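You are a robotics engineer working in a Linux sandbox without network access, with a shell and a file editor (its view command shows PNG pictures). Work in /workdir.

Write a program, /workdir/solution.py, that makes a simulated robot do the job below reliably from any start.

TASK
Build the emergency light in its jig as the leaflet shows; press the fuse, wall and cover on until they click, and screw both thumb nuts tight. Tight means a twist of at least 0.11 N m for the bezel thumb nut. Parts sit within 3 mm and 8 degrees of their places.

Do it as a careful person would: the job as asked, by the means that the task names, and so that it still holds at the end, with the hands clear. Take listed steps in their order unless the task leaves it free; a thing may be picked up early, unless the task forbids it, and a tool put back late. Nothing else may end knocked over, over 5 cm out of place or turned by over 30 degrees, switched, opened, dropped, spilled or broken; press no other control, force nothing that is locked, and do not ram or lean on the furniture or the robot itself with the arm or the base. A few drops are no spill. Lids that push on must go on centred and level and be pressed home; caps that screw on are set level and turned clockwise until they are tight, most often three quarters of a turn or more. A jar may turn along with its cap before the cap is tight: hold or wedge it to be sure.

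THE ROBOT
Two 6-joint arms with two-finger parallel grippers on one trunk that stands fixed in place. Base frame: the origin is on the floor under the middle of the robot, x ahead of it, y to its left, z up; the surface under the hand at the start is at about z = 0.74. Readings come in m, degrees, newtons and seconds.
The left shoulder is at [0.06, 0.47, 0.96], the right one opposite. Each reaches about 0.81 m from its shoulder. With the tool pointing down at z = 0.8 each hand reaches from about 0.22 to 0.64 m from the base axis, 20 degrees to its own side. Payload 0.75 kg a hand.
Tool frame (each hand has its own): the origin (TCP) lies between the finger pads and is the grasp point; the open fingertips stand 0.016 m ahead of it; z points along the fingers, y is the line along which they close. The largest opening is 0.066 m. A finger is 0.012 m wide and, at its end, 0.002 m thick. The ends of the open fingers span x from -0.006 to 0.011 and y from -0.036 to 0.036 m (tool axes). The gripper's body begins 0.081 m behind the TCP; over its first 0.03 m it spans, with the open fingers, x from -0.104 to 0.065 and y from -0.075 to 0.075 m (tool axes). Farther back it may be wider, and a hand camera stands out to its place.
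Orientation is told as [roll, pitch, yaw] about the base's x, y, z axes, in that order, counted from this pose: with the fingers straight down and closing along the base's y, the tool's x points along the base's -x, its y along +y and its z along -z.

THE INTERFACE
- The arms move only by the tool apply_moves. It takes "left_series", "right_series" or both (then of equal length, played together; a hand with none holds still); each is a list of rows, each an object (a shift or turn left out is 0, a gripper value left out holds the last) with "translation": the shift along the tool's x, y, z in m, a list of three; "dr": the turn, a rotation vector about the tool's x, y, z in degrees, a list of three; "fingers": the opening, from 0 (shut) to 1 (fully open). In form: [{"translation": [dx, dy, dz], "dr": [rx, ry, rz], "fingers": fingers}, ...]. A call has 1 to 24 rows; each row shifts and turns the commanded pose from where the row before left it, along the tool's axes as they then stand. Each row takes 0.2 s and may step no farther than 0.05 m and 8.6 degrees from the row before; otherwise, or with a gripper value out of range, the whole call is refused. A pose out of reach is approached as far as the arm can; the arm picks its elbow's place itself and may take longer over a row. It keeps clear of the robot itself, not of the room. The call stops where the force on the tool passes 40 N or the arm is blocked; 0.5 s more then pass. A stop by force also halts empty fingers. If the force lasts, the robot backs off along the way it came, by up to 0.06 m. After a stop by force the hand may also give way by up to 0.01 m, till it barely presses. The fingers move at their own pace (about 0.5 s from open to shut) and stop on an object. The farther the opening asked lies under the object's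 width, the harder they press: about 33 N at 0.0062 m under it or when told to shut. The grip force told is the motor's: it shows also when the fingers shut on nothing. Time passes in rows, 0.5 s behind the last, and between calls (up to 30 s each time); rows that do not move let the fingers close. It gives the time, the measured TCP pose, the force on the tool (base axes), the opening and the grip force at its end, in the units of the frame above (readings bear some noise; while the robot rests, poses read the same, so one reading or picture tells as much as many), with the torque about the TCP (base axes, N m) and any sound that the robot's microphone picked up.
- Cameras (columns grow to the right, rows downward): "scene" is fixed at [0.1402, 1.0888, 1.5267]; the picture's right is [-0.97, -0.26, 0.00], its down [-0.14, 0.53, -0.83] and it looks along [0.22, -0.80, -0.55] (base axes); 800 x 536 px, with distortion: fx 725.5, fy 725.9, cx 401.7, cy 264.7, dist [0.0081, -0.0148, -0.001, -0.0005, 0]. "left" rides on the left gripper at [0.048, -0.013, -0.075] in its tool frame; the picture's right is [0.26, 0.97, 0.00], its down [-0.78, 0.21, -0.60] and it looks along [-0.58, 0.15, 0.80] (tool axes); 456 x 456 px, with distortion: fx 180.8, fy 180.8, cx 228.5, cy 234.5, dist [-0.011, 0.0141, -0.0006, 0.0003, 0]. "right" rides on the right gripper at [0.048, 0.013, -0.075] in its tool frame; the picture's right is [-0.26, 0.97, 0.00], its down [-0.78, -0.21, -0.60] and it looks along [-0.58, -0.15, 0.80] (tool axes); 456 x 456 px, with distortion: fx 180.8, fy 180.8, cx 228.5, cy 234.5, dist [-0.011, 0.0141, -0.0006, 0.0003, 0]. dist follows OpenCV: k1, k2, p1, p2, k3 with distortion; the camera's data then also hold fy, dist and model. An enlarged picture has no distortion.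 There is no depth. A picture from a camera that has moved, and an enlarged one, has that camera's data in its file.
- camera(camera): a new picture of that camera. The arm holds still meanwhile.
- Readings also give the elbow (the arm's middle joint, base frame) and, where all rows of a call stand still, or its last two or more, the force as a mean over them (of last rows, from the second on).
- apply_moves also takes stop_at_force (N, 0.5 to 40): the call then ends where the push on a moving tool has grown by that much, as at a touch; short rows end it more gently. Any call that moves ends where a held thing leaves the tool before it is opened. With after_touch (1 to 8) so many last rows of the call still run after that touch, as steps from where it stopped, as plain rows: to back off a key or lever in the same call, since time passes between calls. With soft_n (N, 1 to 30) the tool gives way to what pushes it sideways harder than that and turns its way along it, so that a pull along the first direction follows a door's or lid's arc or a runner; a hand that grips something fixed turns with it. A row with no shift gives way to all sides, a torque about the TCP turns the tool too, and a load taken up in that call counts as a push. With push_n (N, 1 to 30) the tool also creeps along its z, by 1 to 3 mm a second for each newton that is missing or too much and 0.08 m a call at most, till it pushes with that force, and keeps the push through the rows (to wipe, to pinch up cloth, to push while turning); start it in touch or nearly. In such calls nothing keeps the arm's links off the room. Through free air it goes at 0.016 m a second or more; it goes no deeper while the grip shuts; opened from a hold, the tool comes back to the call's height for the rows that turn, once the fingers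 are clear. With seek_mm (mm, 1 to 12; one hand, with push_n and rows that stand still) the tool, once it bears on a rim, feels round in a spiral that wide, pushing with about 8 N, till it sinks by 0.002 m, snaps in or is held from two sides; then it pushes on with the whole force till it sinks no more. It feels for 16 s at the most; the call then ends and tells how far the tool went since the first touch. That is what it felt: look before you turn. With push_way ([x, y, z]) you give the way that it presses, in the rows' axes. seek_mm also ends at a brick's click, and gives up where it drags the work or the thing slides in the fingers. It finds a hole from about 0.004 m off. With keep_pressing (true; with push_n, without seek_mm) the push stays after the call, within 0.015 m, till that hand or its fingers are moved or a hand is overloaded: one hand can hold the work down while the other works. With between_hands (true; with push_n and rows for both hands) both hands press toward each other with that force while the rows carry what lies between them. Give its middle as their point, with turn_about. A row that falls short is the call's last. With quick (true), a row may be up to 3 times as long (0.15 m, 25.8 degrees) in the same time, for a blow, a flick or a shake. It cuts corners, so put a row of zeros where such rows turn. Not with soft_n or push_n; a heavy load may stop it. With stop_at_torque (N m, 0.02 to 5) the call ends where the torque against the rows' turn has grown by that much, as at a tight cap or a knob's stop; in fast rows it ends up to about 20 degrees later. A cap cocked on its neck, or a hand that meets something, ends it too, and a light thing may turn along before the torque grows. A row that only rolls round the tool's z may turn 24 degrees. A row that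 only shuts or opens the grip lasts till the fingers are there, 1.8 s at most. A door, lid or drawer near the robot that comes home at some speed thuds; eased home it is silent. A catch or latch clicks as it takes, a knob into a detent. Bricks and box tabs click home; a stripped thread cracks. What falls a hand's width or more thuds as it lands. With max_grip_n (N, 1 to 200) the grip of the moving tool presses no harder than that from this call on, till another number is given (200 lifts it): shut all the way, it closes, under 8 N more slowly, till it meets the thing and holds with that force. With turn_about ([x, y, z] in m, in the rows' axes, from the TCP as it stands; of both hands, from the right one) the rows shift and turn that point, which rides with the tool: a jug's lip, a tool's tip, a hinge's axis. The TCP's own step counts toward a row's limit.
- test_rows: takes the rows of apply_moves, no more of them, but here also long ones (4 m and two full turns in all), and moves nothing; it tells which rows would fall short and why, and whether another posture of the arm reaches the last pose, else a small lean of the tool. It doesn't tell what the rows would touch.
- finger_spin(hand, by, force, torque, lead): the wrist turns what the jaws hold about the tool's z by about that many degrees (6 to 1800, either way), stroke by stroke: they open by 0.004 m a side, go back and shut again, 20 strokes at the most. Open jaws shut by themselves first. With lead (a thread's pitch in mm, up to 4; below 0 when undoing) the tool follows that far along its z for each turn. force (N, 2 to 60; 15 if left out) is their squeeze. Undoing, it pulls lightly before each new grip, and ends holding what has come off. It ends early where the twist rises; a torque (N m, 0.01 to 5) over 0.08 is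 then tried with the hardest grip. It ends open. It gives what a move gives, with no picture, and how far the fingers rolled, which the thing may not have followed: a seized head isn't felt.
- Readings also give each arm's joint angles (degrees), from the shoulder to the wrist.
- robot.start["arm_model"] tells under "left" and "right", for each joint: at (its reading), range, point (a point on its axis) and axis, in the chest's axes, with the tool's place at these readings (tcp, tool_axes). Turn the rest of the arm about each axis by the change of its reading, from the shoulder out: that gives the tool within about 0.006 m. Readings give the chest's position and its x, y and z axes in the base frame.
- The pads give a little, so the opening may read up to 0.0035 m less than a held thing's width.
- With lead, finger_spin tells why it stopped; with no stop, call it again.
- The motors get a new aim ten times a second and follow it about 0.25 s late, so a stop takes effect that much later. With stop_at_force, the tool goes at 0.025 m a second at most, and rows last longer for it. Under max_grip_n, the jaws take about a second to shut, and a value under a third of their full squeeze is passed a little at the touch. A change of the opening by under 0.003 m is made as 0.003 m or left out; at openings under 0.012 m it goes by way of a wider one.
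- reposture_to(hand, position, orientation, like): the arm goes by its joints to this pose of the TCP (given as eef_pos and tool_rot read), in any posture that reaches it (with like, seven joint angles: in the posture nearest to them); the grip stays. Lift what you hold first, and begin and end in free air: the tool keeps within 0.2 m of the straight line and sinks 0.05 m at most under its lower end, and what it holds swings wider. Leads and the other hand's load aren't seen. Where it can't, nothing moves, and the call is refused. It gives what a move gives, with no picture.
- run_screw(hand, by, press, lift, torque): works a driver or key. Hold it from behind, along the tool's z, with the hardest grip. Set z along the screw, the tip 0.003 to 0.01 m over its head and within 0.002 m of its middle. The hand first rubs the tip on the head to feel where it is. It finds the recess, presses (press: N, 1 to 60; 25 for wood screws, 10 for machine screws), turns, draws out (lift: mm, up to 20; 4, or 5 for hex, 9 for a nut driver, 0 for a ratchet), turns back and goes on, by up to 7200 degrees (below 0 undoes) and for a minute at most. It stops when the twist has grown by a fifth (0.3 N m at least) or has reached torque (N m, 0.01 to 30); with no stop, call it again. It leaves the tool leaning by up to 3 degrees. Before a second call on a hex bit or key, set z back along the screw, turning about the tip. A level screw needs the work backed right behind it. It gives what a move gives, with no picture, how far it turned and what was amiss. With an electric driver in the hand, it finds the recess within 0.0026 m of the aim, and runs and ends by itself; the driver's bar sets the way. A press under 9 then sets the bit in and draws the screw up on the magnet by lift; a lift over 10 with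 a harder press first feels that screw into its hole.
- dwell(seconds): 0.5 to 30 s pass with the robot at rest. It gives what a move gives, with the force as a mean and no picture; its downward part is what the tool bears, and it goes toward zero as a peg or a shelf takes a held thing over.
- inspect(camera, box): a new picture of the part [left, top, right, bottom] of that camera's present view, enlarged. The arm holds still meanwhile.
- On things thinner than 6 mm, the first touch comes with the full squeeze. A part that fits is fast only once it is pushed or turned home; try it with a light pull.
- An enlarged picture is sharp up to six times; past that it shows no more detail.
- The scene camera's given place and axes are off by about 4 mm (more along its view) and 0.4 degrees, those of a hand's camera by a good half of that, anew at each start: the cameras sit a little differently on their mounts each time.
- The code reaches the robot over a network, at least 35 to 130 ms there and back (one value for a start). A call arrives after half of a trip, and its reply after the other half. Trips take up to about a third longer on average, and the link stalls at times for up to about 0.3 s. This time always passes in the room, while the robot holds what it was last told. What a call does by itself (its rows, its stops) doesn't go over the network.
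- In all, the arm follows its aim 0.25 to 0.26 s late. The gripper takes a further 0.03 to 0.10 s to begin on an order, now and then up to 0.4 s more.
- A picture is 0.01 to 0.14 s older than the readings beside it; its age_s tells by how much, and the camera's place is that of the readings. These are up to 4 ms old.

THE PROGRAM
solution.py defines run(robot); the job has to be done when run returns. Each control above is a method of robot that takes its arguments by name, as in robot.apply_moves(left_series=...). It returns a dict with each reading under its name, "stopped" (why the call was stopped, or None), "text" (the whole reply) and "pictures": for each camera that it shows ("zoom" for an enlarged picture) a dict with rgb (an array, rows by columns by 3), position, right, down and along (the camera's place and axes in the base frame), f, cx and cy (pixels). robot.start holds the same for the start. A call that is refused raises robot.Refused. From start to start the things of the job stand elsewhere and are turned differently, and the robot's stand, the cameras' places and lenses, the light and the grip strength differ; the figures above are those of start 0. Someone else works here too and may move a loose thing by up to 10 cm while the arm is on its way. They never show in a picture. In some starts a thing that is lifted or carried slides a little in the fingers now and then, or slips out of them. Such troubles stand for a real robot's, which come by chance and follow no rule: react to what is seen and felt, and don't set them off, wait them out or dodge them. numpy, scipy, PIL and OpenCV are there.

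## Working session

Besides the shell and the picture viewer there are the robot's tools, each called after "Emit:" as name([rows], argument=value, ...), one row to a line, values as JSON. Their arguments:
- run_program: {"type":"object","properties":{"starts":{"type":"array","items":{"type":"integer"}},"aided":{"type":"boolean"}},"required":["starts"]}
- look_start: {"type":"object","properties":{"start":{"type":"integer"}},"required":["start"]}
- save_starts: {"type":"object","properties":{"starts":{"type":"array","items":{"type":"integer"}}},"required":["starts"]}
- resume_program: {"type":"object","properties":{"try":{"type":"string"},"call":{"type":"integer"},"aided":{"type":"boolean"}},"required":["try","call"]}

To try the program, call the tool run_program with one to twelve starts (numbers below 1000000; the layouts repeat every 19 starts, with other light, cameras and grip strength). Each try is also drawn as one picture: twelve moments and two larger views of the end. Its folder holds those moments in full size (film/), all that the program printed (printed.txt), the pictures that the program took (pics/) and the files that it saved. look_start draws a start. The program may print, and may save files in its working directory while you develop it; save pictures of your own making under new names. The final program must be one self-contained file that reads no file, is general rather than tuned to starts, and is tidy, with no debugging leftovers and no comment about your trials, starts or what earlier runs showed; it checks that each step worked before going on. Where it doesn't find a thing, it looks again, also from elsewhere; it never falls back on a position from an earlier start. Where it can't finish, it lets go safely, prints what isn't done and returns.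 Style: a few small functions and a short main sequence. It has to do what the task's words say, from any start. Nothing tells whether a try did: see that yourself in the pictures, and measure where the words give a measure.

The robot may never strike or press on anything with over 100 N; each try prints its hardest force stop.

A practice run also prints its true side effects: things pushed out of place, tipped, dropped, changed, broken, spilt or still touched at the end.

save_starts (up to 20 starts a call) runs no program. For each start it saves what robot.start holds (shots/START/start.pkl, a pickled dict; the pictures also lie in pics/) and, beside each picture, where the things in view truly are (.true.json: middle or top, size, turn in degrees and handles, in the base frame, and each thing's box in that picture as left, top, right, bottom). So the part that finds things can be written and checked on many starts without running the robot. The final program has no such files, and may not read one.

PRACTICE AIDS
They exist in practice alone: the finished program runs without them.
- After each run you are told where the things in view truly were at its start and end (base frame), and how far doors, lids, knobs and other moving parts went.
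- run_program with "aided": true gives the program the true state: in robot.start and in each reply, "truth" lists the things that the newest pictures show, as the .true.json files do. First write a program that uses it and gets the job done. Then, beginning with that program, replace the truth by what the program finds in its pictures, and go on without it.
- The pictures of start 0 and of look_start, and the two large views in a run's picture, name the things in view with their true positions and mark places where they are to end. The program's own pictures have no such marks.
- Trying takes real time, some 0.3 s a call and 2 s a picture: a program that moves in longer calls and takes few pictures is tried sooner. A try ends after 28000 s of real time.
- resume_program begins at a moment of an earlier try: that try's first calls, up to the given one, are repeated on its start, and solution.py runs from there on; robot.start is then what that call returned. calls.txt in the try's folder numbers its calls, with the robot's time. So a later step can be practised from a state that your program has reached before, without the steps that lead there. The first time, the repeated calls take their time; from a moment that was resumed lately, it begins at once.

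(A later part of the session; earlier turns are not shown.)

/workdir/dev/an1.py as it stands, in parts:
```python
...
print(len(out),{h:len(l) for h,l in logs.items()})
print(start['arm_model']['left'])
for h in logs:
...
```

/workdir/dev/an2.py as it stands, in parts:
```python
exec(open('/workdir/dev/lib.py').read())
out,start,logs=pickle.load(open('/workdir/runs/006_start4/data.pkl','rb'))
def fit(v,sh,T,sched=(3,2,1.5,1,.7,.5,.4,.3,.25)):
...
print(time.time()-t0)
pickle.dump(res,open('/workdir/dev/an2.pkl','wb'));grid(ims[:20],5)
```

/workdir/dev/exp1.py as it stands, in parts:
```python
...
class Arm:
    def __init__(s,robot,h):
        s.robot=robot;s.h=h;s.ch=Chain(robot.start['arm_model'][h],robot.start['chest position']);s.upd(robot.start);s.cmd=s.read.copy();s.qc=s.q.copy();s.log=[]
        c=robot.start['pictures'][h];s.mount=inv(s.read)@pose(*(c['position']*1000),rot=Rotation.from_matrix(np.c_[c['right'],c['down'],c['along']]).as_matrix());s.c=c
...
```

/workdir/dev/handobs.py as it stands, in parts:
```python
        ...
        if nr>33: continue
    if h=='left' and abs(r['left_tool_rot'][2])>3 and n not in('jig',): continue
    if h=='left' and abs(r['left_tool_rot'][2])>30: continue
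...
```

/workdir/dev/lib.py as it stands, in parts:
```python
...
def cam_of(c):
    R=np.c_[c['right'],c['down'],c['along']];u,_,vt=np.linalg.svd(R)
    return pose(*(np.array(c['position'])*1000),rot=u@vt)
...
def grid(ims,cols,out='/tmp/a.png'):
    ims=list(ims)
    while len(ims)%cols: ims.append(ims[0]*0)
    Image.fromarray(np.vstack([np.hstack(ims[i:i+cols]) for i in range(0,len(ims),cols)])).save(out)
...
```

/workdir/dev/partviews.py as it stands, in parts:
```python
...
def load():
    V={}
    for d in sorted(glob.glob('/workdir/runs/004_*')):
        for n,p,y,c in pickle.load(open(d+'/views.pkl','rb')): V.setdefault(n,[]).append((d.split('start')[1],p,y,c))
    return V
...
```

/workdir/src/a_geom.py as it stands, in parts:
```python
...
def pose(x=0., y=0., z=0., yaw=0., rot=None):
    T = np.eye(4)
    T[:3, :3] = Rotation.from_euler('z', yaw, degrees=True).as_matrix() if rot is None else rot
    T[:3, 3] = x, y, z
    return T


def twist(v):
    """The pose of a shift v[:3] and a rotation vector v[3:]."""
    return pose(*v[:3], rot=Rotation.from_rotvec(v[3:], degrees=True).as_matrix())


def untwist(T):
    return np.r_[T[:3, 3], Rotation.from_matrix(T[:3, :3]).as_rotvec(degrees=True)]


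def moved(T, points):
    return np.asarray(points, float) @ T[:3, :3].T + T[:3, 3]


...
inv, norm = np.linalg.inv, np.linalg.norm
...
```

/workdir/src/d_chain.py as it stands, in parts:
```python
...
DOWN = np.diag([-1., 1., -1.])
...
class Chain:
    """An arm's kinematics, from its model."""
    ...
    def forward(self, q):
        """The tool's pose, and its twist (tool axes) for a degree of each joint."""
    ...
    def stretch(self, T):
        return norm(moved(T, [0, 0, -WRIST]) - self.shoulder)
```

View /tmp/a.png

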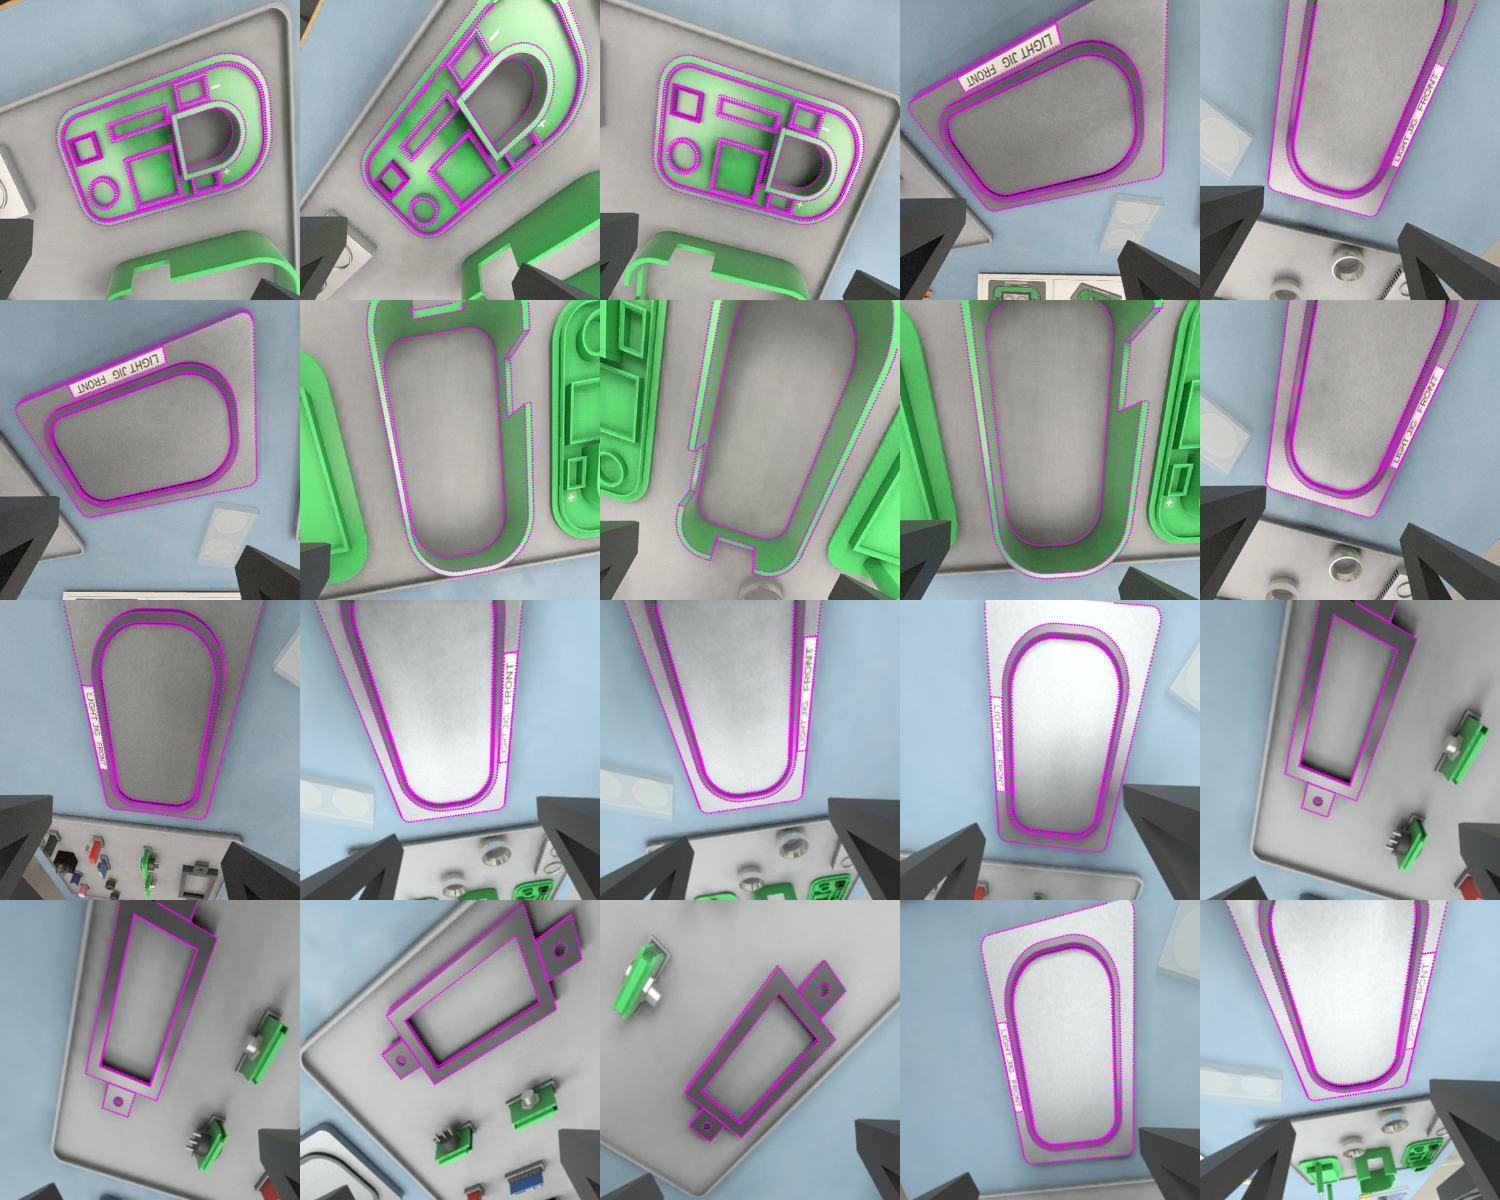

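```bash
cd /workdir; export OMP_NUM_THREADS=1 OPENBLAS_NUM_THREADS=1; cat > dev/an3.py <<'E'
exec(open('/workdir/dev/lib.py').read())
from scipy.optimize import least_squares
res=pickle.load(open('/workdir/dev/an2.pkl','rb'))
_,start,logs=pickle.load(open('/workdir/runs/006_start4/data.pkl','rb'))
ch={h:Chain(start['arm_model'][h],start['chest position']) for h in('left','right')}
def grav(c,q):
    # unit-mass gravity torques for masses at elbow, forearm and tool
    T=np.eye(4);ax=[];pt=[]
    for R,a,p in zip(Rotation.from_rotvec(c.axes*(q-c.at)[:,None],degrees=True).as_matrix(),c.axes,c.points):
        ax.append(T[:3,:3]@a);pt.append(moved(T,p));T=T@pose(*(p-R@p),rot=R)
    T=T@c.tcp;ax=np.array(ax);pt=np.array(pt)
    ms=[(0.8,(pt[1]+pt[2])/2,2),(0.5,(pt[2]+pt[4])/2,3),(0.8,moved(T,[10,0,-110]),6)]
    tau=np.zeros(6)
    for m,p,n in ms: tau[:n]+=(np.cross(p-pt[:n],[0,0,-9.8*m])*ax[:n]).sum(1)/1000
    return tau
for h in ch:
  c=ch[h];R=[r for r in res if r[0]==h and r[5]>.5 and not(r[1]=='bezel' and r[5]<.6)];names=sorted({r[1] for r in R})
  G=[grav(c,r[7][4]) for r in R]
  for use in(['off'],['off','mount'],['off','mount','sag'],['off','mount','sag','back'],['off','mount','sag','gain'],['off','mount','sag','base'],['off','mount','sag','back','gain','base']):
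    sd={'off':[3]*6,'mount':[2,2,2,.3,.3,.3],'sag':[.5]*6,'back':[.5]*6,'gain':[.01]*6,'base':[3,3,3,.5,.5,.5]}
    def unpack(x):
        p={k:np.zeros(6) for k in sd}
        for i,k in enumerate(use): p[k]=x[6*i:6*i+6]*sd[k]
        return p,x[6*len(use):].reshape(-1,3)
    def err(x):
        p,o=unpack(x);E=[]
        for r,g in zip(R,G):
            _,n,W,cam,T,q,H,l,lp=r;q=l[4];lag=np.tanh((l[2]-l[5])/.1)
            dq=p['off']+p['sag']*g+p['back']*lag+p['gain']*(q-[0,30,80,0,70,0])
            D=pose(*c.shoulder)@twist(p['base'])@pose(*-c.shoulder)@c.forward(q+dq)[0]@inv(c.forward(q)[0])
            k=o[names.index(n)];O=W@pose(k[0],k[1],0,k[2])
            E.append(untwist(inv(O)@D@cam@twist(p['mount'])@T))
        return np.array(E)
    f=lambda x:np.r_[(err(x)/[.5,.5,.5,.3,.3,.3]).ravel(),x[:6*len(use)]]
    s=least_squares(f,np.zeros(6*len(use)+3*len(names)),loss='soft_l1',max_nfev=15)
    E=err(s.x);p,o=unpack(s.x)
    print(h,use,'rms',np.sqrt((E**2).mean(0)),'med',np.median(abs(E),0));[print('    ',k,p[k]*(100 if k=='gain' else 1)) for k in use];print('    ',dict(zip(names,o)))
E
timeout 560 python dev/an3.py
```

```text
left ['off'] rms [5.33 3.1  1.96 0.33 0.44 0.05] med [0.73 0.45 1.64 0.19 0.17 0.03]
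     off [-1.94  0.72 -0.47  2.91  0.92  2.44]
     {'chassis': array([-5.68, -3.73,  0.26]), 'jig': array([5.68, 2.98, 0.38]), 'wall': array([ 0.93, -0.46,  0.38])}
left ['off', 'mount'] rms [0.32 0.19 0.36 0.23 0.34 0.06] med [0.11 0.11 0.31 0.18 0.21 0.02]
     off [-1.37  0.14 -0.22  2.98  1.3   3.34]
     mount [-0.28  1.42  6.73 -0.2   0.06  0.02]
     {'chassis': array([-0.1 , -3.81,  0.61]), 'jig': array([ 3.58, -3.98,  0.69]), 'wall': array([-0.57, -3.75,  0.69])}
left ['off', 'mount', 'sag'] rms [0.42 0.31 0.3  0.28 0.37 0.08] med [0.27 0.17 0.2  0.21 0.24 0.02]
     off [-1.77  1.14 -1.7   3.    1.5   2.5 ]
     mount [-0.43  1.28  5.66 -0.29 -0.01 -0.03]
     sag [-0.   -0.08  0.3  -0.27  0.1  -0.  ]
     {'chassis': array([-0.11, -0.28,  0.18]), 'jig': array([ 1.65, -0.25,  0.24]), 'wall': array([-2.03, -0.01,  0.25])}
left ['off', 'mount', 'sag', 'back'] rms [0.32 0.2  0.33 0.24 0.34 0.05] med [0.15 0.13 0.31 0.2  0.2  0.02]
     off [-1.73  0.27 -0.54  2.96  1.25  3.55]
     mount [-0.15  1.6   6.66 -0.18  0.06  0.01]
     sag [ 0.   -0.02  0.11 -0.17 -0.2   0.  ]
     back [ 0.    0.01 -0.    0.01 -0.01 -0.01]
     {'chassis': array([-1.44, -2.3 ,  1.18]), 'jig': array([ 1.35, -0.56,  1.27]), 'wall': array([-2.66, -2.32,  1.28])}
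left ['off', 'mount', 'sag', 'gain'] rms [2.27 1.21 0.78 0.33 0.37 0.09] med [1.74 0.38 0.52 0.21 0.21 0.05]
     off [-1.76  1.8  -0.85  2.99  1.26  2.13]
     mount [-0.05  1.58  1.99 -0.2   0.   -0.02]
     sag [ 0.   -0.13 -0.03 -0.02  0.02  0.  ]
     gain [-0.14 -0.16 -0.44  0.15  0.38 -0.05]
     {'chassis': array([-0.11, -0.09, -0.1 ]), 'jig': array([ 0.08,  0.06, -0.08]), 'wall': array([ 0.02,  0.02, -0.08])}
left ['off', 'mount', 'sag', 'base'] rms [0.69 0.25 0.3  0.26 0.37 0.08] med [0.37 0.17 0.23 0.19 0.19 0.02]
     off [-1.59  0.6  -1.14  2.93  1.55  2.66]
     mount [-0.44  2.05  4.95 -0.29  0.02 -0.01]
     sag [-0.   -0.02  0.24 -0.13 -0.02 -0.  ]
     base [ 2.17 -0.42 -2.68 -0.29 -0.19  0.04]
     {'chassis': array([ 0.08, -0.04,  0.14]), 'jig': array([1.76, 0.03, 0.25]), 'wall': array([-1.89, -0.26,  0.21])}
left ['off', 'mount', 'sag', 'back', 'gain', 'base'] rms [0.25 0.19 0.21 0.2  0.32 0.04] med [0.14 0.13 0.14 0.13 0.12 0.02]
     off [-0.96  0.2   0.51  2.95  0.88  3.36]
     mount [-0.31  4.1   3.81 -0.13  0.04  0.  ]
     sag [ 0.    0.02 -0.12 -0.08  0.28  0.  ]
     back [ 0.    0.01 -0.    0.01 -0.   -0.  ]
     gain [-1.1  -0.85 -0.57  0.27  0.77  0.04]
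     base [ 3.23  0.17 -1.29 -0.05 -0.04  0.03]
     {'chassis': array([-0.27,  0.12,  0.66]), 'jig': array([0.67, 0.08, 0.93]), 'wall': array([-0.36, -0.85,  0.61])}
right ['off'] rms [3.49 2.6  0.98 0.77 0.93 0.09] med [3.78 1.06 0.77 0.32 0.3  0.04]
     off [-2.33  0.98 -1.59  6.57  0.98 -2.61]
     {'bezel': array([-3.39,  7.04, -1.9 ]), 'jig': array([-2.25,  1.44, -2.13])}
right ['off', 'mount'] rms [1.2  0.3  0.82 0.55 0.79 0.1 ] med [0.72 0.15 0.26 0.13 0.16 0.06]
     off [-2.5   0.11 -0.09  6.64  0.56 -4.55]
     mount [ 1.46  1.93  2.38 -0.25  0.18  0.05]
     {'bezel': array([-0.65,  0.32, -0.14]), 'jig': array([ 0.78, -0.25, -0.41])}
right ['off', 'mount', 'sag'] rms [0.51 0.19 0.75 0.47 0.75 0.08] med [0.23 0.15 0.21 0.16 0.13 0.04]
     off [-2.63 -0.5  -0.52  6.71  1.04 -5.45]
     mount [ 1.52  0.53  3.96 -0.22  0.27  0.09]
     sag [-0.    0.06  0.11 -0.06 -0.04  0.  ]
     {'bezel': array([-0.98, -0.27,  0.65]), 'jig': array([ 2.43, -0.87,  0.42])}
right ['off', 'mount', 'sag', 'back'] rms [0.6  0.25 0.76 0.54 0.78 0.09] med [0.42 0.18 0.24 0.16 0.16 0.06]
     off [-2.57 -0.28  0.14  6.69  0.7  -4.67]
     mount [ 1.49  1.69  2.7  -0.24  0.2   0.05]
     sag [-0.    0.05 -0.08 -0.15 -0.07 -0.  ]
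     back [-0.01 -0.02 -0.04  0.06  0.01  0.06]
     {'bezel': array([-1.16,  0.36, -0.14]), 'jig': array([ 1.3 , -0.19, -0.36])}
right ['off', 'mount', 'sag', 'gain'] rms [1.61 0.62 0.76 0.57 0.79 0.11] med [1.62 0.24 0.34 0.16 0.16 0.06]
     off [-2.5   0.1  -0.11  6.62  0.59 -4.49]
     mount [ 1.39  1.75  1.62 -0.22  0.16  0.03]
     sag [ 0.    0.02 -0.02  0.01 -0.01  0.  ]
     gain [ 0.07 -0.    0.14  0.16  0.03 -0.02]
     {'bezel': array([-0.16,  0.1 , -0.14]), 'jig': array([ 0.15, -0.12, -0.45])}
right ['off', 'mount', 'sag', 'base'] rms [0.28 0.17 0.75 0.5  0.76 0.08] med [0.16 0.12 0.21 0.17 0.16 0.03]
     off [-2.74 -0.34 -0.26  6.75  0.95 -5.12]
     mount [ 1.52  0.76  3.63 -0.24  0.24  0.08]
     sag [ 0.    0.03  0.   -0.31 -0.06  0.  ]
     base [-0.89  1.3   0.27 -0.2   0.1  -0.07]
     {'bezel': array([-1.71,  0.13,  0.11]), 'jig': array([ 1.89,  0.03, -0.11])}
right ['off', 'mount', 'sag', 'back', 'gain', 'base'] rms [0.7  0.34 0.74 0.53 0.78 0.1 ] med [0.48 0.26 0.29 0.18 0.17 0.06]
     off [-2.73 -0.42 -0.13  6.65  0.8  -4.73]
     mount [ 1.51  1.87  2.33 -0.24  0.18  0.04]
     sag [-0.    0.08 -0.05 -0.07 -0.04  0.  ]
     back [-0.   -0.02 -0.04  0.05  0.03  0.04]
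     gain [ 0.37  0.07  0.37  0.43  0.03 -0.03]
     base [-0.61  0.63  0.15 -0.03  0.11 -0.08]
     {'bezel': array([-0.6 ,  0.27, -0.18]), 'jig': array([ 0.67, -0.19, -0.34])}
```

```bash
cd /workdir; export OMP_NUM_THREADS=1 OPENBLAS_NUM_THREADS=1; python - <<'E'
s=open('dev/an3.py').read()
s=s.replace("""    f=lambda x:np.r_[(err(x)/[.5,.5,.5,.3,.3,.3]).ravel(),x[:6*len(use)]]
    s=least_squares(f,np.zeros(6*len(use)+3*len(names)),loss='soft_l1',max_nfev=15)
    E=err(s.x);p,o=unpack(s.x)""","""    x=np.zeros(6*len(use)+3*len(names));I=np.diag([1.]*(6*len(use))+[.01]*(3*len(names)))
    for it in range(5):
        E=err(x);J=np.stack([(err(x+1e-3*e)-E)/1e-3 for e in np.eye(len(x))],2)
        Ws=[inv(inv(r[6]+1e-3*np.eye(6))+np.diag([.15]*3+[.05]*3)**2) for r in R]
        dx=0*x
        for k in range(6):
            e=E+J@dx;w=[1/(1+a@W@a/10) if it>0 else 1 for a,W in zip(e,Ws)]
            Hh=I+sum(u*j.T@W@j for u,j,W in zip(w,J,Ws));dx=-np.linalg.solve(Hh,I@x+sum(u*j.T@W@a for u,j,W,a in zip(w,J,Ws,E)))
        x+=dx
    E=err(x);p,o=unpack(x);sg=np.sqrt(np.diag(inv(Hh)));print('chi',np.median([a@W@a for a,W in zip(E,Ws)]),'sd mount',sg[6:9]*2)""")
s=s.replace("(['off'],['off','mount'],['off','mount','sag'],['off','mount','sag','back'],['off','mount','sag','gain'],['off','mount','sag','base'],['off','mount','sag','back','gain','base'])","(['off','mount'],['off','mount','sag'],['off','mount','gain'],['off','mount','base'])").replace("'mount':[2,2,2,","'mount':[2,2,4,")
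open('dev/an3.py','w').write(s)
E
timeout 560 python dev/an3.py
```

```text
chi 9.224070081399045 sd mount [0.25 0.14 0.06]
left ['off', 'mount'] rms [0.3  0.19 0.36 0.28 0.38 0.06] med [0.08 0.1  0.27 0.18 0.16 0.04]
     off [-1.63  0.12 -0.21  2.92  1.26  3.05]
     mount [-0.23  1.79  7.01 -0.06  0.04 -0.06]
     {'chassis': array([-1.3 , -2.65,  0.61]), 'jig': array([ 1.91, -1.37,  0.64]), 'wall': array([-2.42, -2.7 ,  0.7 ])}
chi 8.894286685236516 sd mount [0.25 0.2  0.11]
left ['off', 'mount', 'sag'] rms [0.3  0.2  0.33 0.3  0.37 0.06] med [0.07 0.11 0.22 0.21 0.15 0.04]
     off [-1.62  0.47 -0.59  2.92  1.26  3.04]
     mount [-0.15  2.09  6.54 -0.07  0.02 -0.07]
     sag [ 0.   -0.03  0.09 -0.26 -0.15  0.  ]
     {'chassis': array([-0.95, -2.08,  0.59]), 'jig': array([ 2.19, -1.22,  0.62]), 'wall': array([-2.17, -2.09,  0.69])}
chi 5.127425205470793 sd mount [0.25 0.27 0.15]
left ['off', 'mount', 'gain'] rms [0.26 0.2  0.21 0.27 0.35 0.05] med [0.12 0.12 0.11 0.2  0.18 0.04]
     off [-1.22  0.45 -0.14  2.93  0.91  3.15]
     mount [-0.22  3.49  4.83 -0.07  0.02 -0.06]
     gain [-0.95 -0.78 -0.36  0.4   0.45  0.04]
     {'chassis': array([-0.42, -1.68,  0.67]), 'jig': array([ 1.05, -0.67,  0.87]), 'wall': array([-1.1 , -2.24,  0.65])}
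chi 7.455974924059223 sd mount [0.25 0.25 0.14]
left ['off', 'mount', 'base'] rms [0.28 0.19 0.35 0.27 0.41 0.06] med [0.08 0.11 0.2  0.23 0.18 0.05]
     off [-1.59 -0.06 -0.12  2.88  1.14  2.81]
     mount [-0.29  1.15  7.66 -0.05  0.03 -0.07]
     base [ 0.56 -0.14  1.86  0.08  0.26  0.04]
     {'chassis': array([-1.35, -2.53,  0.36]), 'jig': array([ 2.31, -1.13,  0.42]), 'wall': array([-2.52, -2.57,  0.46])}
chi 4.672757568140511 sd mount [0.3  0.22 0.12]
right ['off', 'mount'] rms [0.3  0.18 0.79 0.52 0.77 0.08] med [0.09 0.12 0.22 0.16 0.16 0.04]
     off [-2.46  0.13 -0.43  6.65  1.1  -4.93]
     mount [ 1.64  0.92  3.68 -0.19  0.18  0.04]
     {'bezel': array([-2.84, -0.33,  0.33]), 'jig': array([ 1.28, -1.58,  0.08])}
chi 4.72131434562116 sd mount [0.3  0.46 0.25]
right ['off', 'mount', 'sag'] rms [0.27 0.17 0.74 0.54 0.78 0.08] med [0.1  0.11 0.19 0.14 0.14 0.04]
     off [-2.47 -0.82 -0.23  6.66  0.83 -4.82]
     mount [ 1.45  0.39  4.55 -0.16  0.2   0.07]
     sag [0.   0.08 0.11 0.1  0.02 0.03]
     {'bezel': array([-2.6 , -0.92,  0.16]), 'jig': array([ 1.57, -1.88, -0.11])}
chi 4.299907597467319 sd mount [0.31 0.57 0.32]
right ['off', 'mount', 'gain'] rms [0.25 0.19 0.77 0.53 0.77 0.09] med [0.09 0.11 0.19 0.14 0.13 0.04]
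     off [-2.31 -0.21  0.08  6.68  0.75 -4.91]
     mount [ 1.63  0.99  3.74 -0.2   0.18  0.05]
     gain [-0.43 -0.04 -0.53 -0.15 -0.34  0.04]
     {'bezel': array([-3.05, -1.  ,  0.3 ]), 'jig': array([ 2.19, -1.66, -0.1 ])}
chi 5.374696437704502 sd mount [0.3  0.38 0.21]
right ['off', 'mount', 'base'] rms [0.25 0.17 0.76 0.57 0.78 0.08] med [0.09 0.09 0.19 0.18 0.16 0.04]
     off [-2.36 -0.04 -0.19  6.73  0.87 -4.63]
     mount [ 1.43  0.37  4.51 -0.18  0.19  0.05]
     base [ 0.13 -0.17  0.54 -0.12 -0.14 -0.07]
     {'bezel': array([-2.95,  0.02,  0.01]), 'jig': array([ 1.02, -1.35, -0.24])}
```

```bash
cd /workdir; export OMP_NUM_THREADS=1 OPENBLAS_NUM_THREADS=1
cat > dev/an4.py <<'E'
exec(open('/workdir/dev/lib.py').read())
V=pickle.load(open('/workdir/runs/005_start2/views.pkl','rb'))
print(type(V),len(V))
if isinstance(V,tuple): V=V[0]
ims=[];g=[]
for v in V:
    if v[0] in('finger','fingerz','gripper'):
        print(v[0],v[1],v[2],v[4],v[3]['rgb'].shape,v[3]['f'],v[5].get(v[4]+'_finger_gap') if v[4]!='scene' else '')
        im=(255*(v[3]['rgb']/255.)**.55).astype(np.uint8)
        if v[0]!='gripper' and v[4]=='left': ims.append(im)
        if v[0]=='gripper': g.append(cv2.resize(im,(600,int(600*im.shape[0]/im.shape[1]))))
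grid([cv2.resize(i,(390,390)) for i in ims],4);grid(g,2,'/tmp/b.png')
E
timeout 100 python dev/an4.py
```

```text
<class 'tuple'> 2
finger None None left (456, 456, 3) 183.8 0.066
fingerz None None left (456, 456, 3) 411.3 0.066
finger None None left (456, 456, 3) 183.8 0.033
fingerz None None left (456, 456, 3) 411.3 0.033
finger None None left (456, 456, 3) 183.8 0.013
fingerz None None left (456, 456, 3) 411.3 0.013
finger None None left (456, 456, 3) 183.8 0.0
fingerz None None left (456, 456, 3) 411.3 0.0
finger None None right (456, 456, 3) 183.8 0.066
fingerz None None right (456, 456, 3) 411.3 0.066
finger None None right (456, 456, 3) 183.8 0.033
fingerz None None right (456, 456, 3) 411.3 0.033
finger None None right (456, 456, 3) 183.8 0.013
fingerz None None right (456, 456, 3) 411.3 0.013
finger None None right (456, 456, 3) 183.8 0.0
fingerz None None right (456, 456, 3) 411.3 0.0
gripper None None right (538, 800, 3) 3177.8 0.04
gripper None None right (538, 800, 3) 3177.8 0.04
gripper None None right (538, 800, 3) 3177.8 0.04
gripper None None right (538, 800, 3) 3197.1 0.04
gripper None None right (538, 800, 3) 3197.1 0.04
```

View /tmp/a.png

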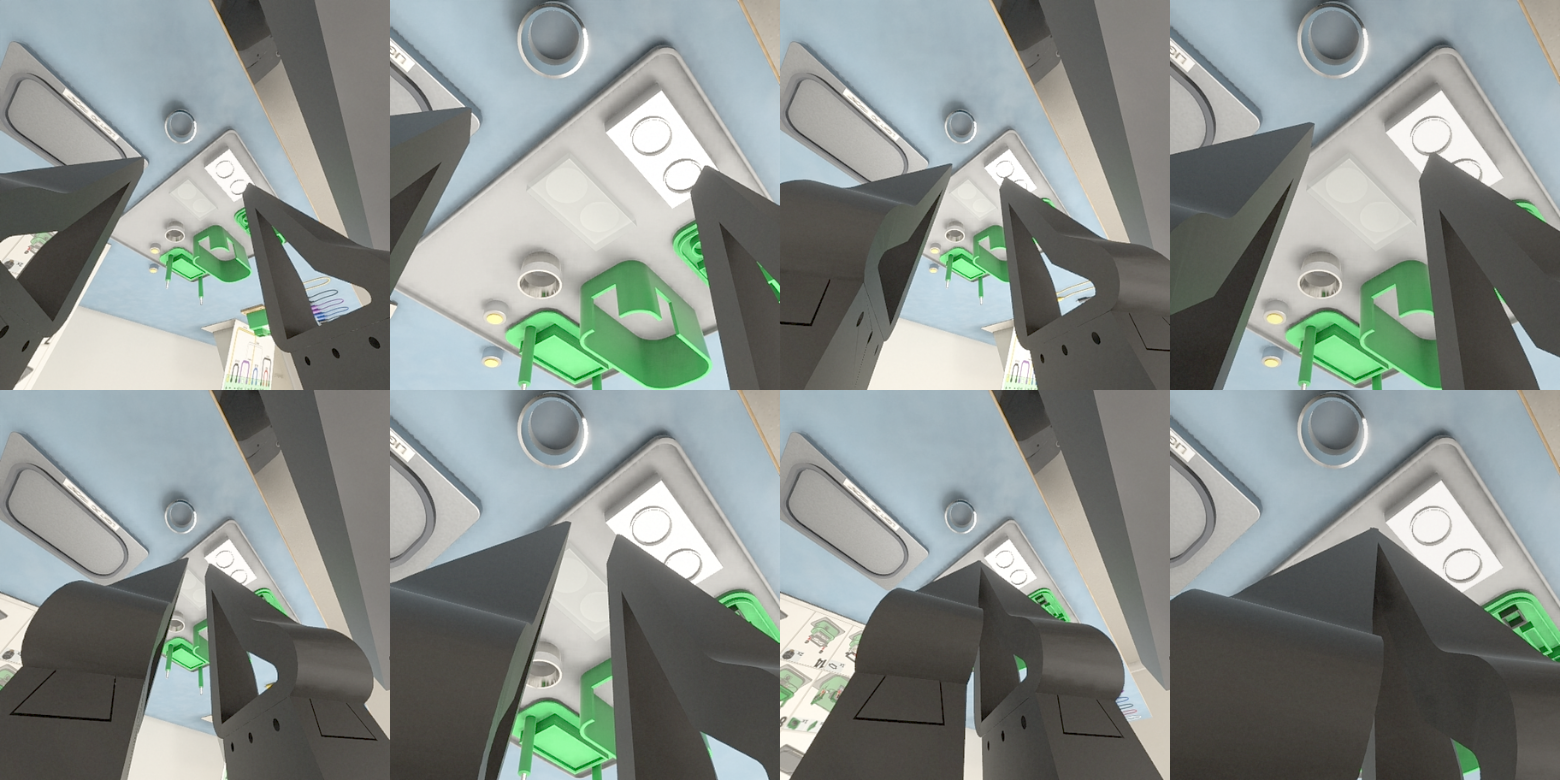

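View /tmp/b.png

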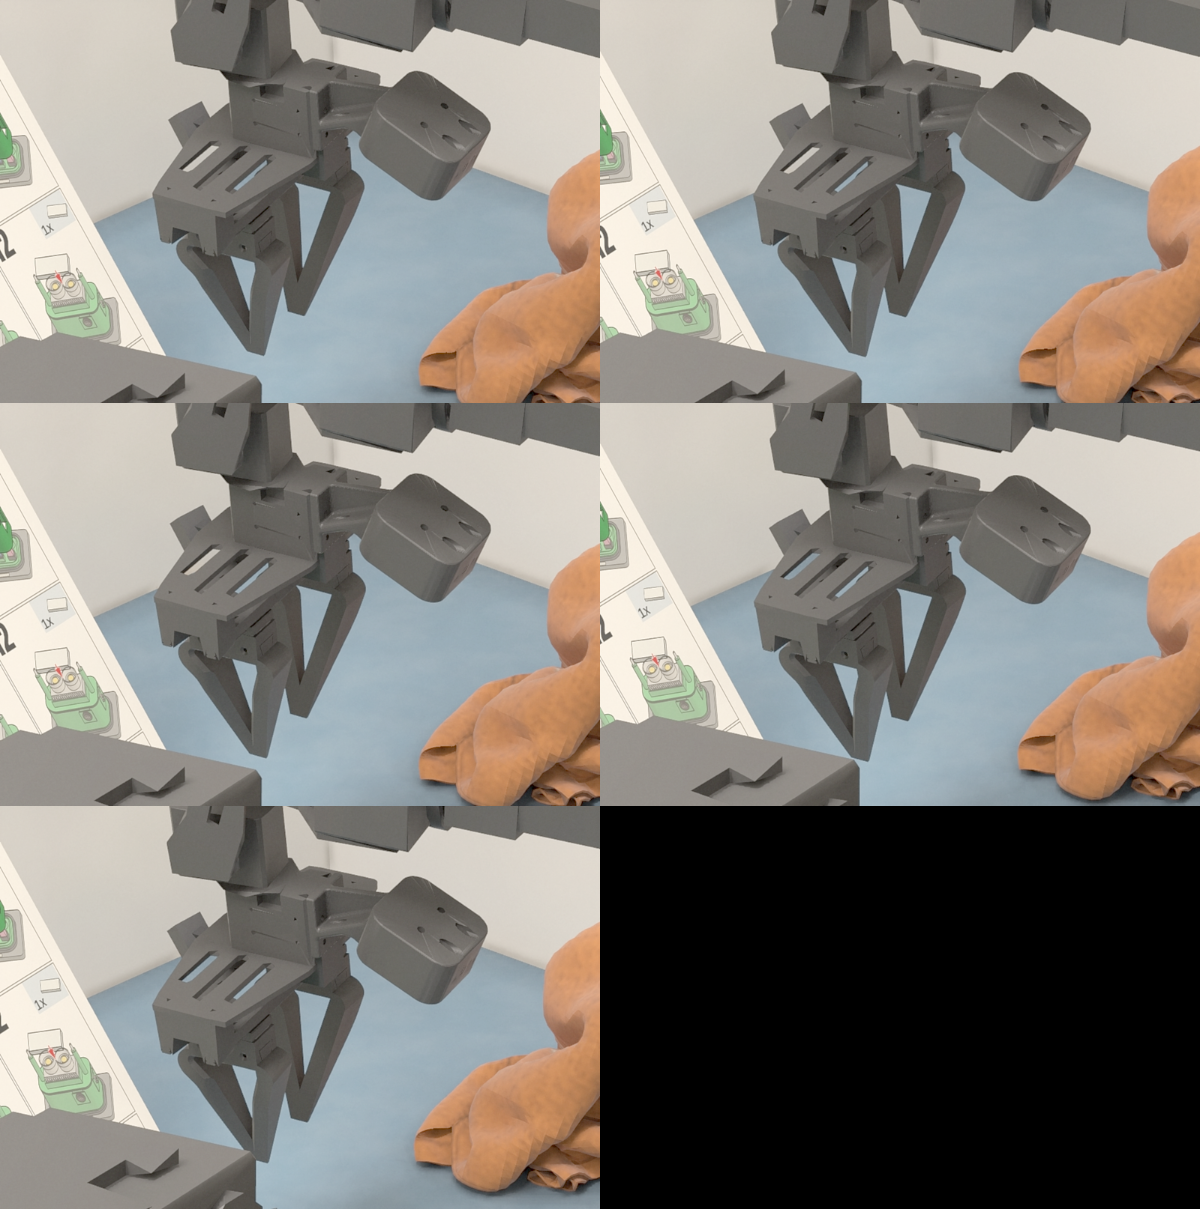

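```bash
cd /workdir; export OMP_NUM_THREADS=1 OPENBLAS_NUM_THREADS=1; cat > dev/an4.py <<'E'
exec(open('/workdir/dev/lib.py').read())
V,start=pickle.load(open('/workdir/runs/005_start2/views.pkl','rb'))
ims=[]
for v in V:
    if v[0]=='finger' and v[4]=='left' and v[5]['left_finger_gap']>.02:
        im=(255*np.clip(v[3]['rgb']/255.*2.2,0,1)**.8).astype(np.uint8);im=np.ascontiguousarray(cv2.resize(im[150:],None,fx=2.5,fy=2.5,interpolation=cv2.INTER_CUBIC))
        for x in range(0,456,20): cv2.line(im,(int(x*2.5+.75),0),(int(x*2.5+.75),8),(255,0,0));cv2.putText(im,str(x),(int(x*2.5),20),0,.35,(255,0,0))
        for y in range(160,456,20): cv2.line(im,(0,int((y-150)*2.5+.75)),(8,int((y-150)*2.5+.75)),(255,0,0));cv2.putText(im,str(y),(10,int((y-150)*2.5)+4),0,.35,(255,0,0))
        ims.append(im);print(v[3]['cx'],v[3]['cy'],v[3]['f'])
        r=v[5];read=pose(*np.multiply(r['left_eef_pos'],1000),rot=Rotation.from_euler('xyz',r['left_tool_rot'],degrees=True).as_matrix()@DOWN);print(inv(read)@cam_of(v[3]))
grid(ims,1)
E
timeout 100 python dev/an4.py
```

```text
228.6 233.4 183.8
[[  0.26  -0.78  -0.58  46.77]
 [  0.97   0.21   0.15 -13.43]
 [  0.    -0.6    0.8  -74.65]
 [  0.     0.     0.     1.  ]]
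228.6 233.4 183.8
[[  0.26  -0.78  -0.58  46.72]
 [  0.97   0.21   0.15 -13.34]
 [  0.    -0.6    0.8  -74.65]
 [  0.     0.     0.     1.  ]]
```

View /tmp/a.png

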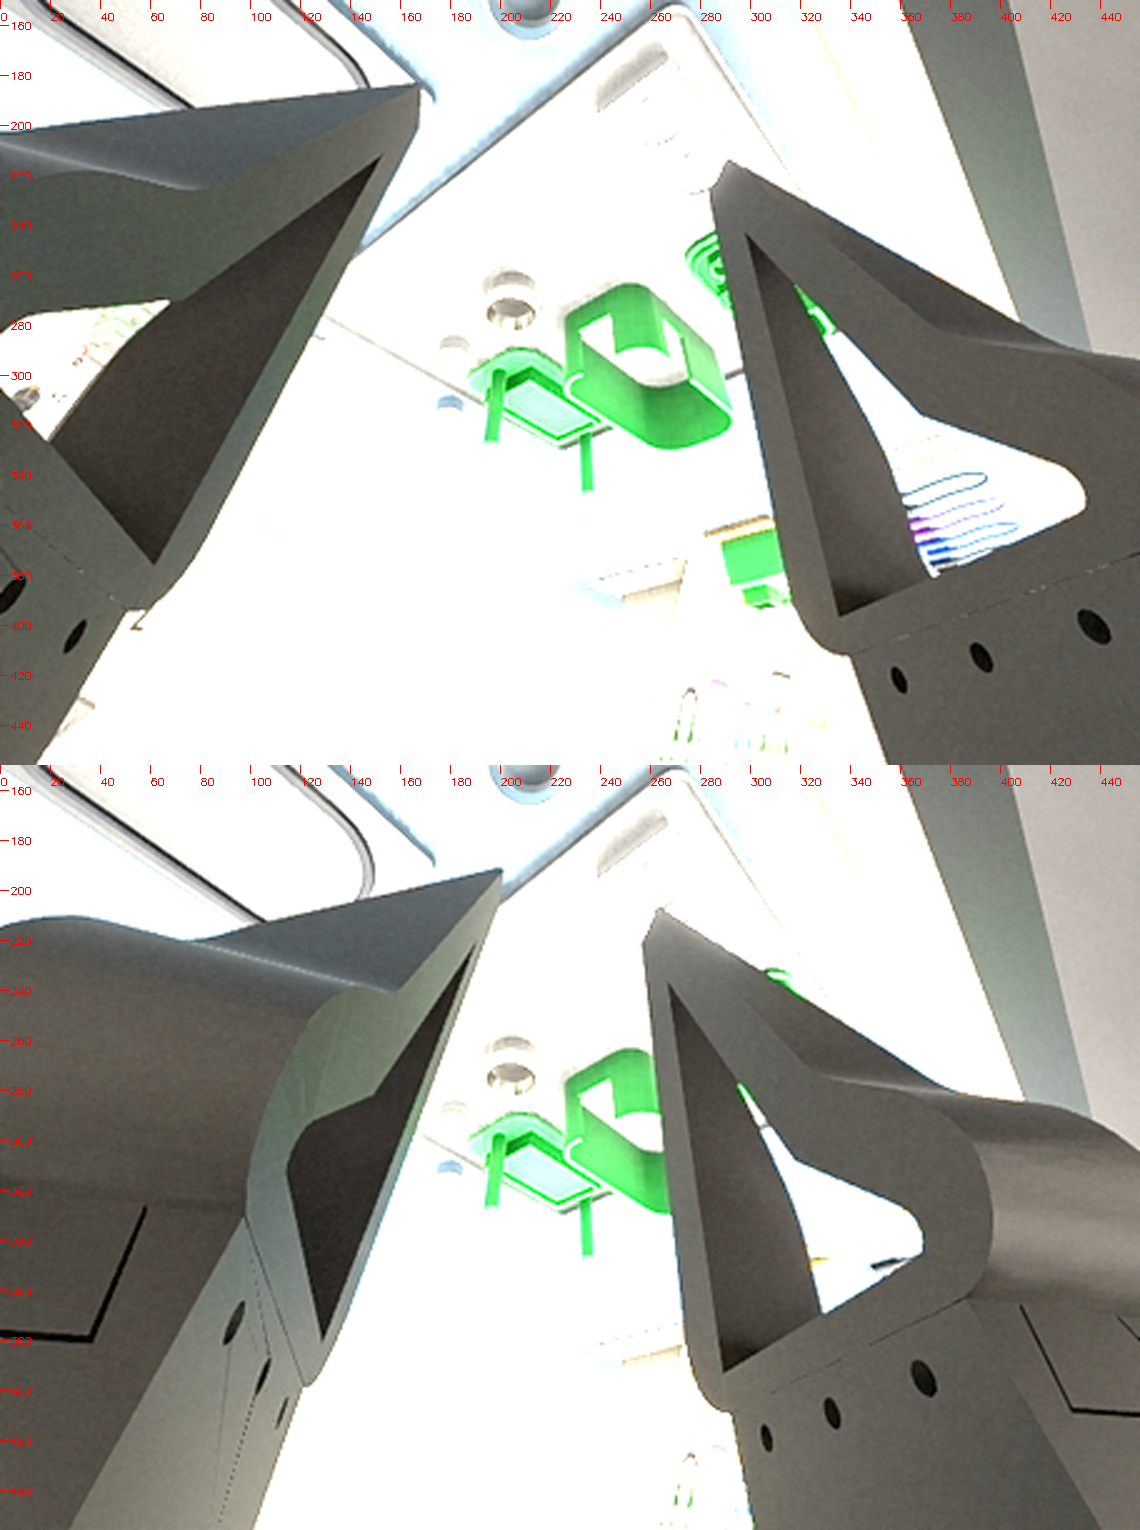

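```bash
cd /workdir; export OMP_NUM_THREADS=1 OPENBLAS_NUM_THREADS=1; cat > dev/an5.py <<'E'
exec(open('/workdir/dev/lib.py').read())
from scipy.optimize import least_squares
V,start=pickle.load(open('/workdir/runs/005_start2/views.pkl','rb'))
v=[v for v in V if v[0]=='finger' and v[4]=='left'][0];r=v[5]
read=pose(*np.multiply(r['left_eef_pos'],1000),rot=Rotation.from_euler('xyz',r['left_tool_rot'],degrees=True).as_matrix()@DOWN);M=inv(read)@cam_of(v[3]);c=v[3]
N=None
pts={'tip+':[(418,84),(729,161),(501,869),(660,908)],'tip-':[(419,127),(711,196),(497,910),(643,943)],'apex':[(381,156),(747,233),(475,941),(669,981)],
'hbase-':[(155,563),(840,616),(323,1342),(724,1372)],'kink':[(205,190),(940,335),(393,992),(805,1073)],'hkink':[(185,302),(922,415),(375,1095),(795,1160)],
'base+':[N,N,(247,1217),(972,1296)],'base-':[(145,607),(838,655),(306,1386),(722,1411)],'out':[N,(1065,347),(190,940),(945,1088)],'hbase+':[N,(1086,500),(288,1165),(923,1245)],'bulge':[N,N,(310,1023),(965,1140)],'bulgeout':[N,N,(75,915),(1060,1108)]}
def f(x):
    E=[]
    for k,(n,ps) in enumerate(pts.items()):
        X,Y,Z=x[3*k:3*k+3]
        for j,p in enumerate(ps):
            if p is None: continue
            g=[33,33,16.5,16.5][j];s=[-1,1,-1,1][j]
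            P=moved(inv(M@twist([0,0,0,*x[-3:]])),[X,s*(g+Y)-x[-4],Z]);uv=P[:2]/P[2]*c['f']+[c['cx'],c['cy']]
            E+=list(uv-[(p[0]-.75)/2.5,(p[1]-765*(j>1)-.75)/2.5+150])
    return np.r_[E,x[-3:]/.3]
x0=np.r_[np.tile([0,0,-20.],len(pts)),0,0,0,0];s=least_squares(f,x0)
for k,n in enumerate(pts): print(n,s.x[3*k:3*k+3])
print(s.x[-4:],np.abs(s.fun).max(),s.fun.std())
for s_ in range(0,19,3):
    d=pickle.load(open(f'/workdir/shots/{s_}/start.pkl','rb'))
    for h in('left','right'):
        read=pose(*np.multiply(d[h+'_eef_pos'],1000),rot=Rotation.from_euler('xyz',d[h+'_tool_rot'],degrees=True).as_matrix()@DOWN);M=inv(read)@cam_of(d['pictures'][h]);print(h,untwist(M),d['pictures'][h]['f'],end=' ')
    print()
print({k:v for k,v in d['pictures']['left'].items() if k!='rgb'}); print(d.keys())
E
timeout 100 python dev/an5.py
```

```text
tip+ [ 5.37  0.86 13.52]
tip- [-3.25 -0.06 11.88]
apex [-0.84  2.18 -4.46]
hbase- [-19.74   7.15 -58.42]
kink [ 15.46   6.15 -40.25]
hkink [  7.88   5.76 -46.45]
base+ [ 17.35   7.33 -62.28]
base- [-23.57   7.64 -61.27]
out [ 16.19  24.42 -39.26]
hbase+ [ 15.84   7.26 -58.23]
bulge [ 24.49   7.03 -54.22]
bulgeout [ 22.65  26.16 -46.38]
[ 0.42 -0.03 -0.1   0.3 ] 2.6736337822616747 0.644413020142004
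left [ 48.26 -11.9  -74.93 -31.13 -23.92  72.44] 180.8 right [ 47.12  12.73 -75.17 -25.67 -33.28 100.76] 180.8 
left [ 46.97 -12.41 -74.64 -31.15 -23.95  72.5 ] 180.8 right [ 47.91  12.05 -75.04 -25.68 -33.38 100.85] 180.8 
left [ 46.61 -12.48 -74.93 -31.12 -23.88  72.48] 180.8 right [ 48.28  11.72 -75.24 -25.65 -33.27 100.82] 180.8 
left [ 48.78 -11.93 -74.64 -31.17 -23.92  72.44] 180.8 right [ 46.94  12.97 -75.15 -25.76 -33.37 100.81] 180.8 
left [ 47.67 -13.38 -74.77 -31.18 -23.93  72.43] 180.8 right [ 47.95  13.13 -75.13 -25.71 -33.35 100.85] 180.8 
left [ 47.75 -12.07 -74.82 -31.21 -24.06  72.47] 180.8 right [ 47.07  11.91 -74.84 -25.77 -33.39 100.86] 180.8 
left [ 48.47 -12.11 -74.82 -31.15 -24.05  72.35] 180.8 right [ 46.84  12.81 -75.   -25.73 -33.41 100.72] 180.8 
{'position': array([0.33, 0.27, 1.11]), 'right': array([-0.25,  0.97,  0.01]), 'down': array([0.78, 0.2 , 0.59]), 'along': array([ 0.57,  0.16, -0.81]), 'f': 180.8, 'cx': 228.5, 'cy': 234.5, 'fy': 180.8, 'dist': array([-0.01,  0.01, -0.  ,  0.  ,  0.  ]), 'model': 'radial', 'age_s': 0.103}
dict_keys(['stopped', 'text', 'clock', 'left_eef_pos', 'left_tool_rot', 'left_ft_force', 'left_moment', 'left_finger_gap', 'left_grip_force', 'left_joint angles', 'left_elbow', 'right_eef_pos', 'right_tool_rot', 'right_ft_force', 'right_moment', 'right_finger_gap', 'right_grip_force', 'right_joint angles', 'right_elbow', 'chest position', 'chest axes', 'pictures', 'arm_model'])
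```

```bash
cd /workdir; export OMP_NUM_THREADS=1 OPENBLAS_NUM_THREADS=1; cat > dev/an6.py <<'E'
exec(open('/workdir/dev/lib.py').read())
out,start,logs=pickle.load(open('/workdir/runs/006_start4/data.pkl','rb'))
import matplotlib; matplotlib.use('Agg'); import matplotlib.pyplot as plt
fig,ax=plt.subplots(4,6,figsize=(19,12))
for a,h in enumerate(logs):
    c=Chain(start['arm_model'][h],start['chest position']);X=[];Y=[];S=[];D=[];pq=None
    for l in logs[h]:
        tag,cmd,qc,read,q,qr,F,M,t=l
        T,J=c.forward(qr);R=T[:3,:3]
        tau=(np.degrees(J[:3].T)/1000)@(R.T@F)+J[3:].T@(R.T@M)
        X.append(qr-qc);Y.append(tau);S.append(c.stretch(cmd));D.append(qr-pq if pq is not None else 0*qr);pq=qr
    X,Y,S,D=map(np.array,(X,Y,S,D));print(h,'q-qr',np.std([l[4]-l[5] for l in logs[h]],0),np.mean([l[4]-l[5] for l in logs[h]],0))
    print('rest drift',np.abs([D[i] for i,l in enumerate(logs[h]) if l[0]=='rest']).mean(0))
    for j in range(6):
        ax[2*a,j].scatter(X[:,j],Y[:,j],c=S,s=14,cmap='jet');ax[2*a,j].set_title(f'{h} j{j+1} tau vs err');ax[2*a,j].grid()
        ax[2*a+1,j].scatter(np.arcsinh(D[:,j]*10),X[:,j],c=S,s=14,cmap='jet');ax[2*a+1,j].set_title('err vs asinh(10 moved)');ax[2*a+1,j].grid()
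    print(S.min(),S.max())
plt.tight_layout();plt.savefig('/tmp/a.png',dpi=85)
E
timeout 100 python dev/an6.py
```

```text
Traceback (most recent call last):
  File "/workdir/dev/an6.py", line 3, in <module>
    import matplotlib; matplotlib.use('Agg'); import matplotlib.pyplot as plt
    ^^^^^^^^^^^^^^^^^
ModuleNotFoundError: No module named 'matplotlib'
```

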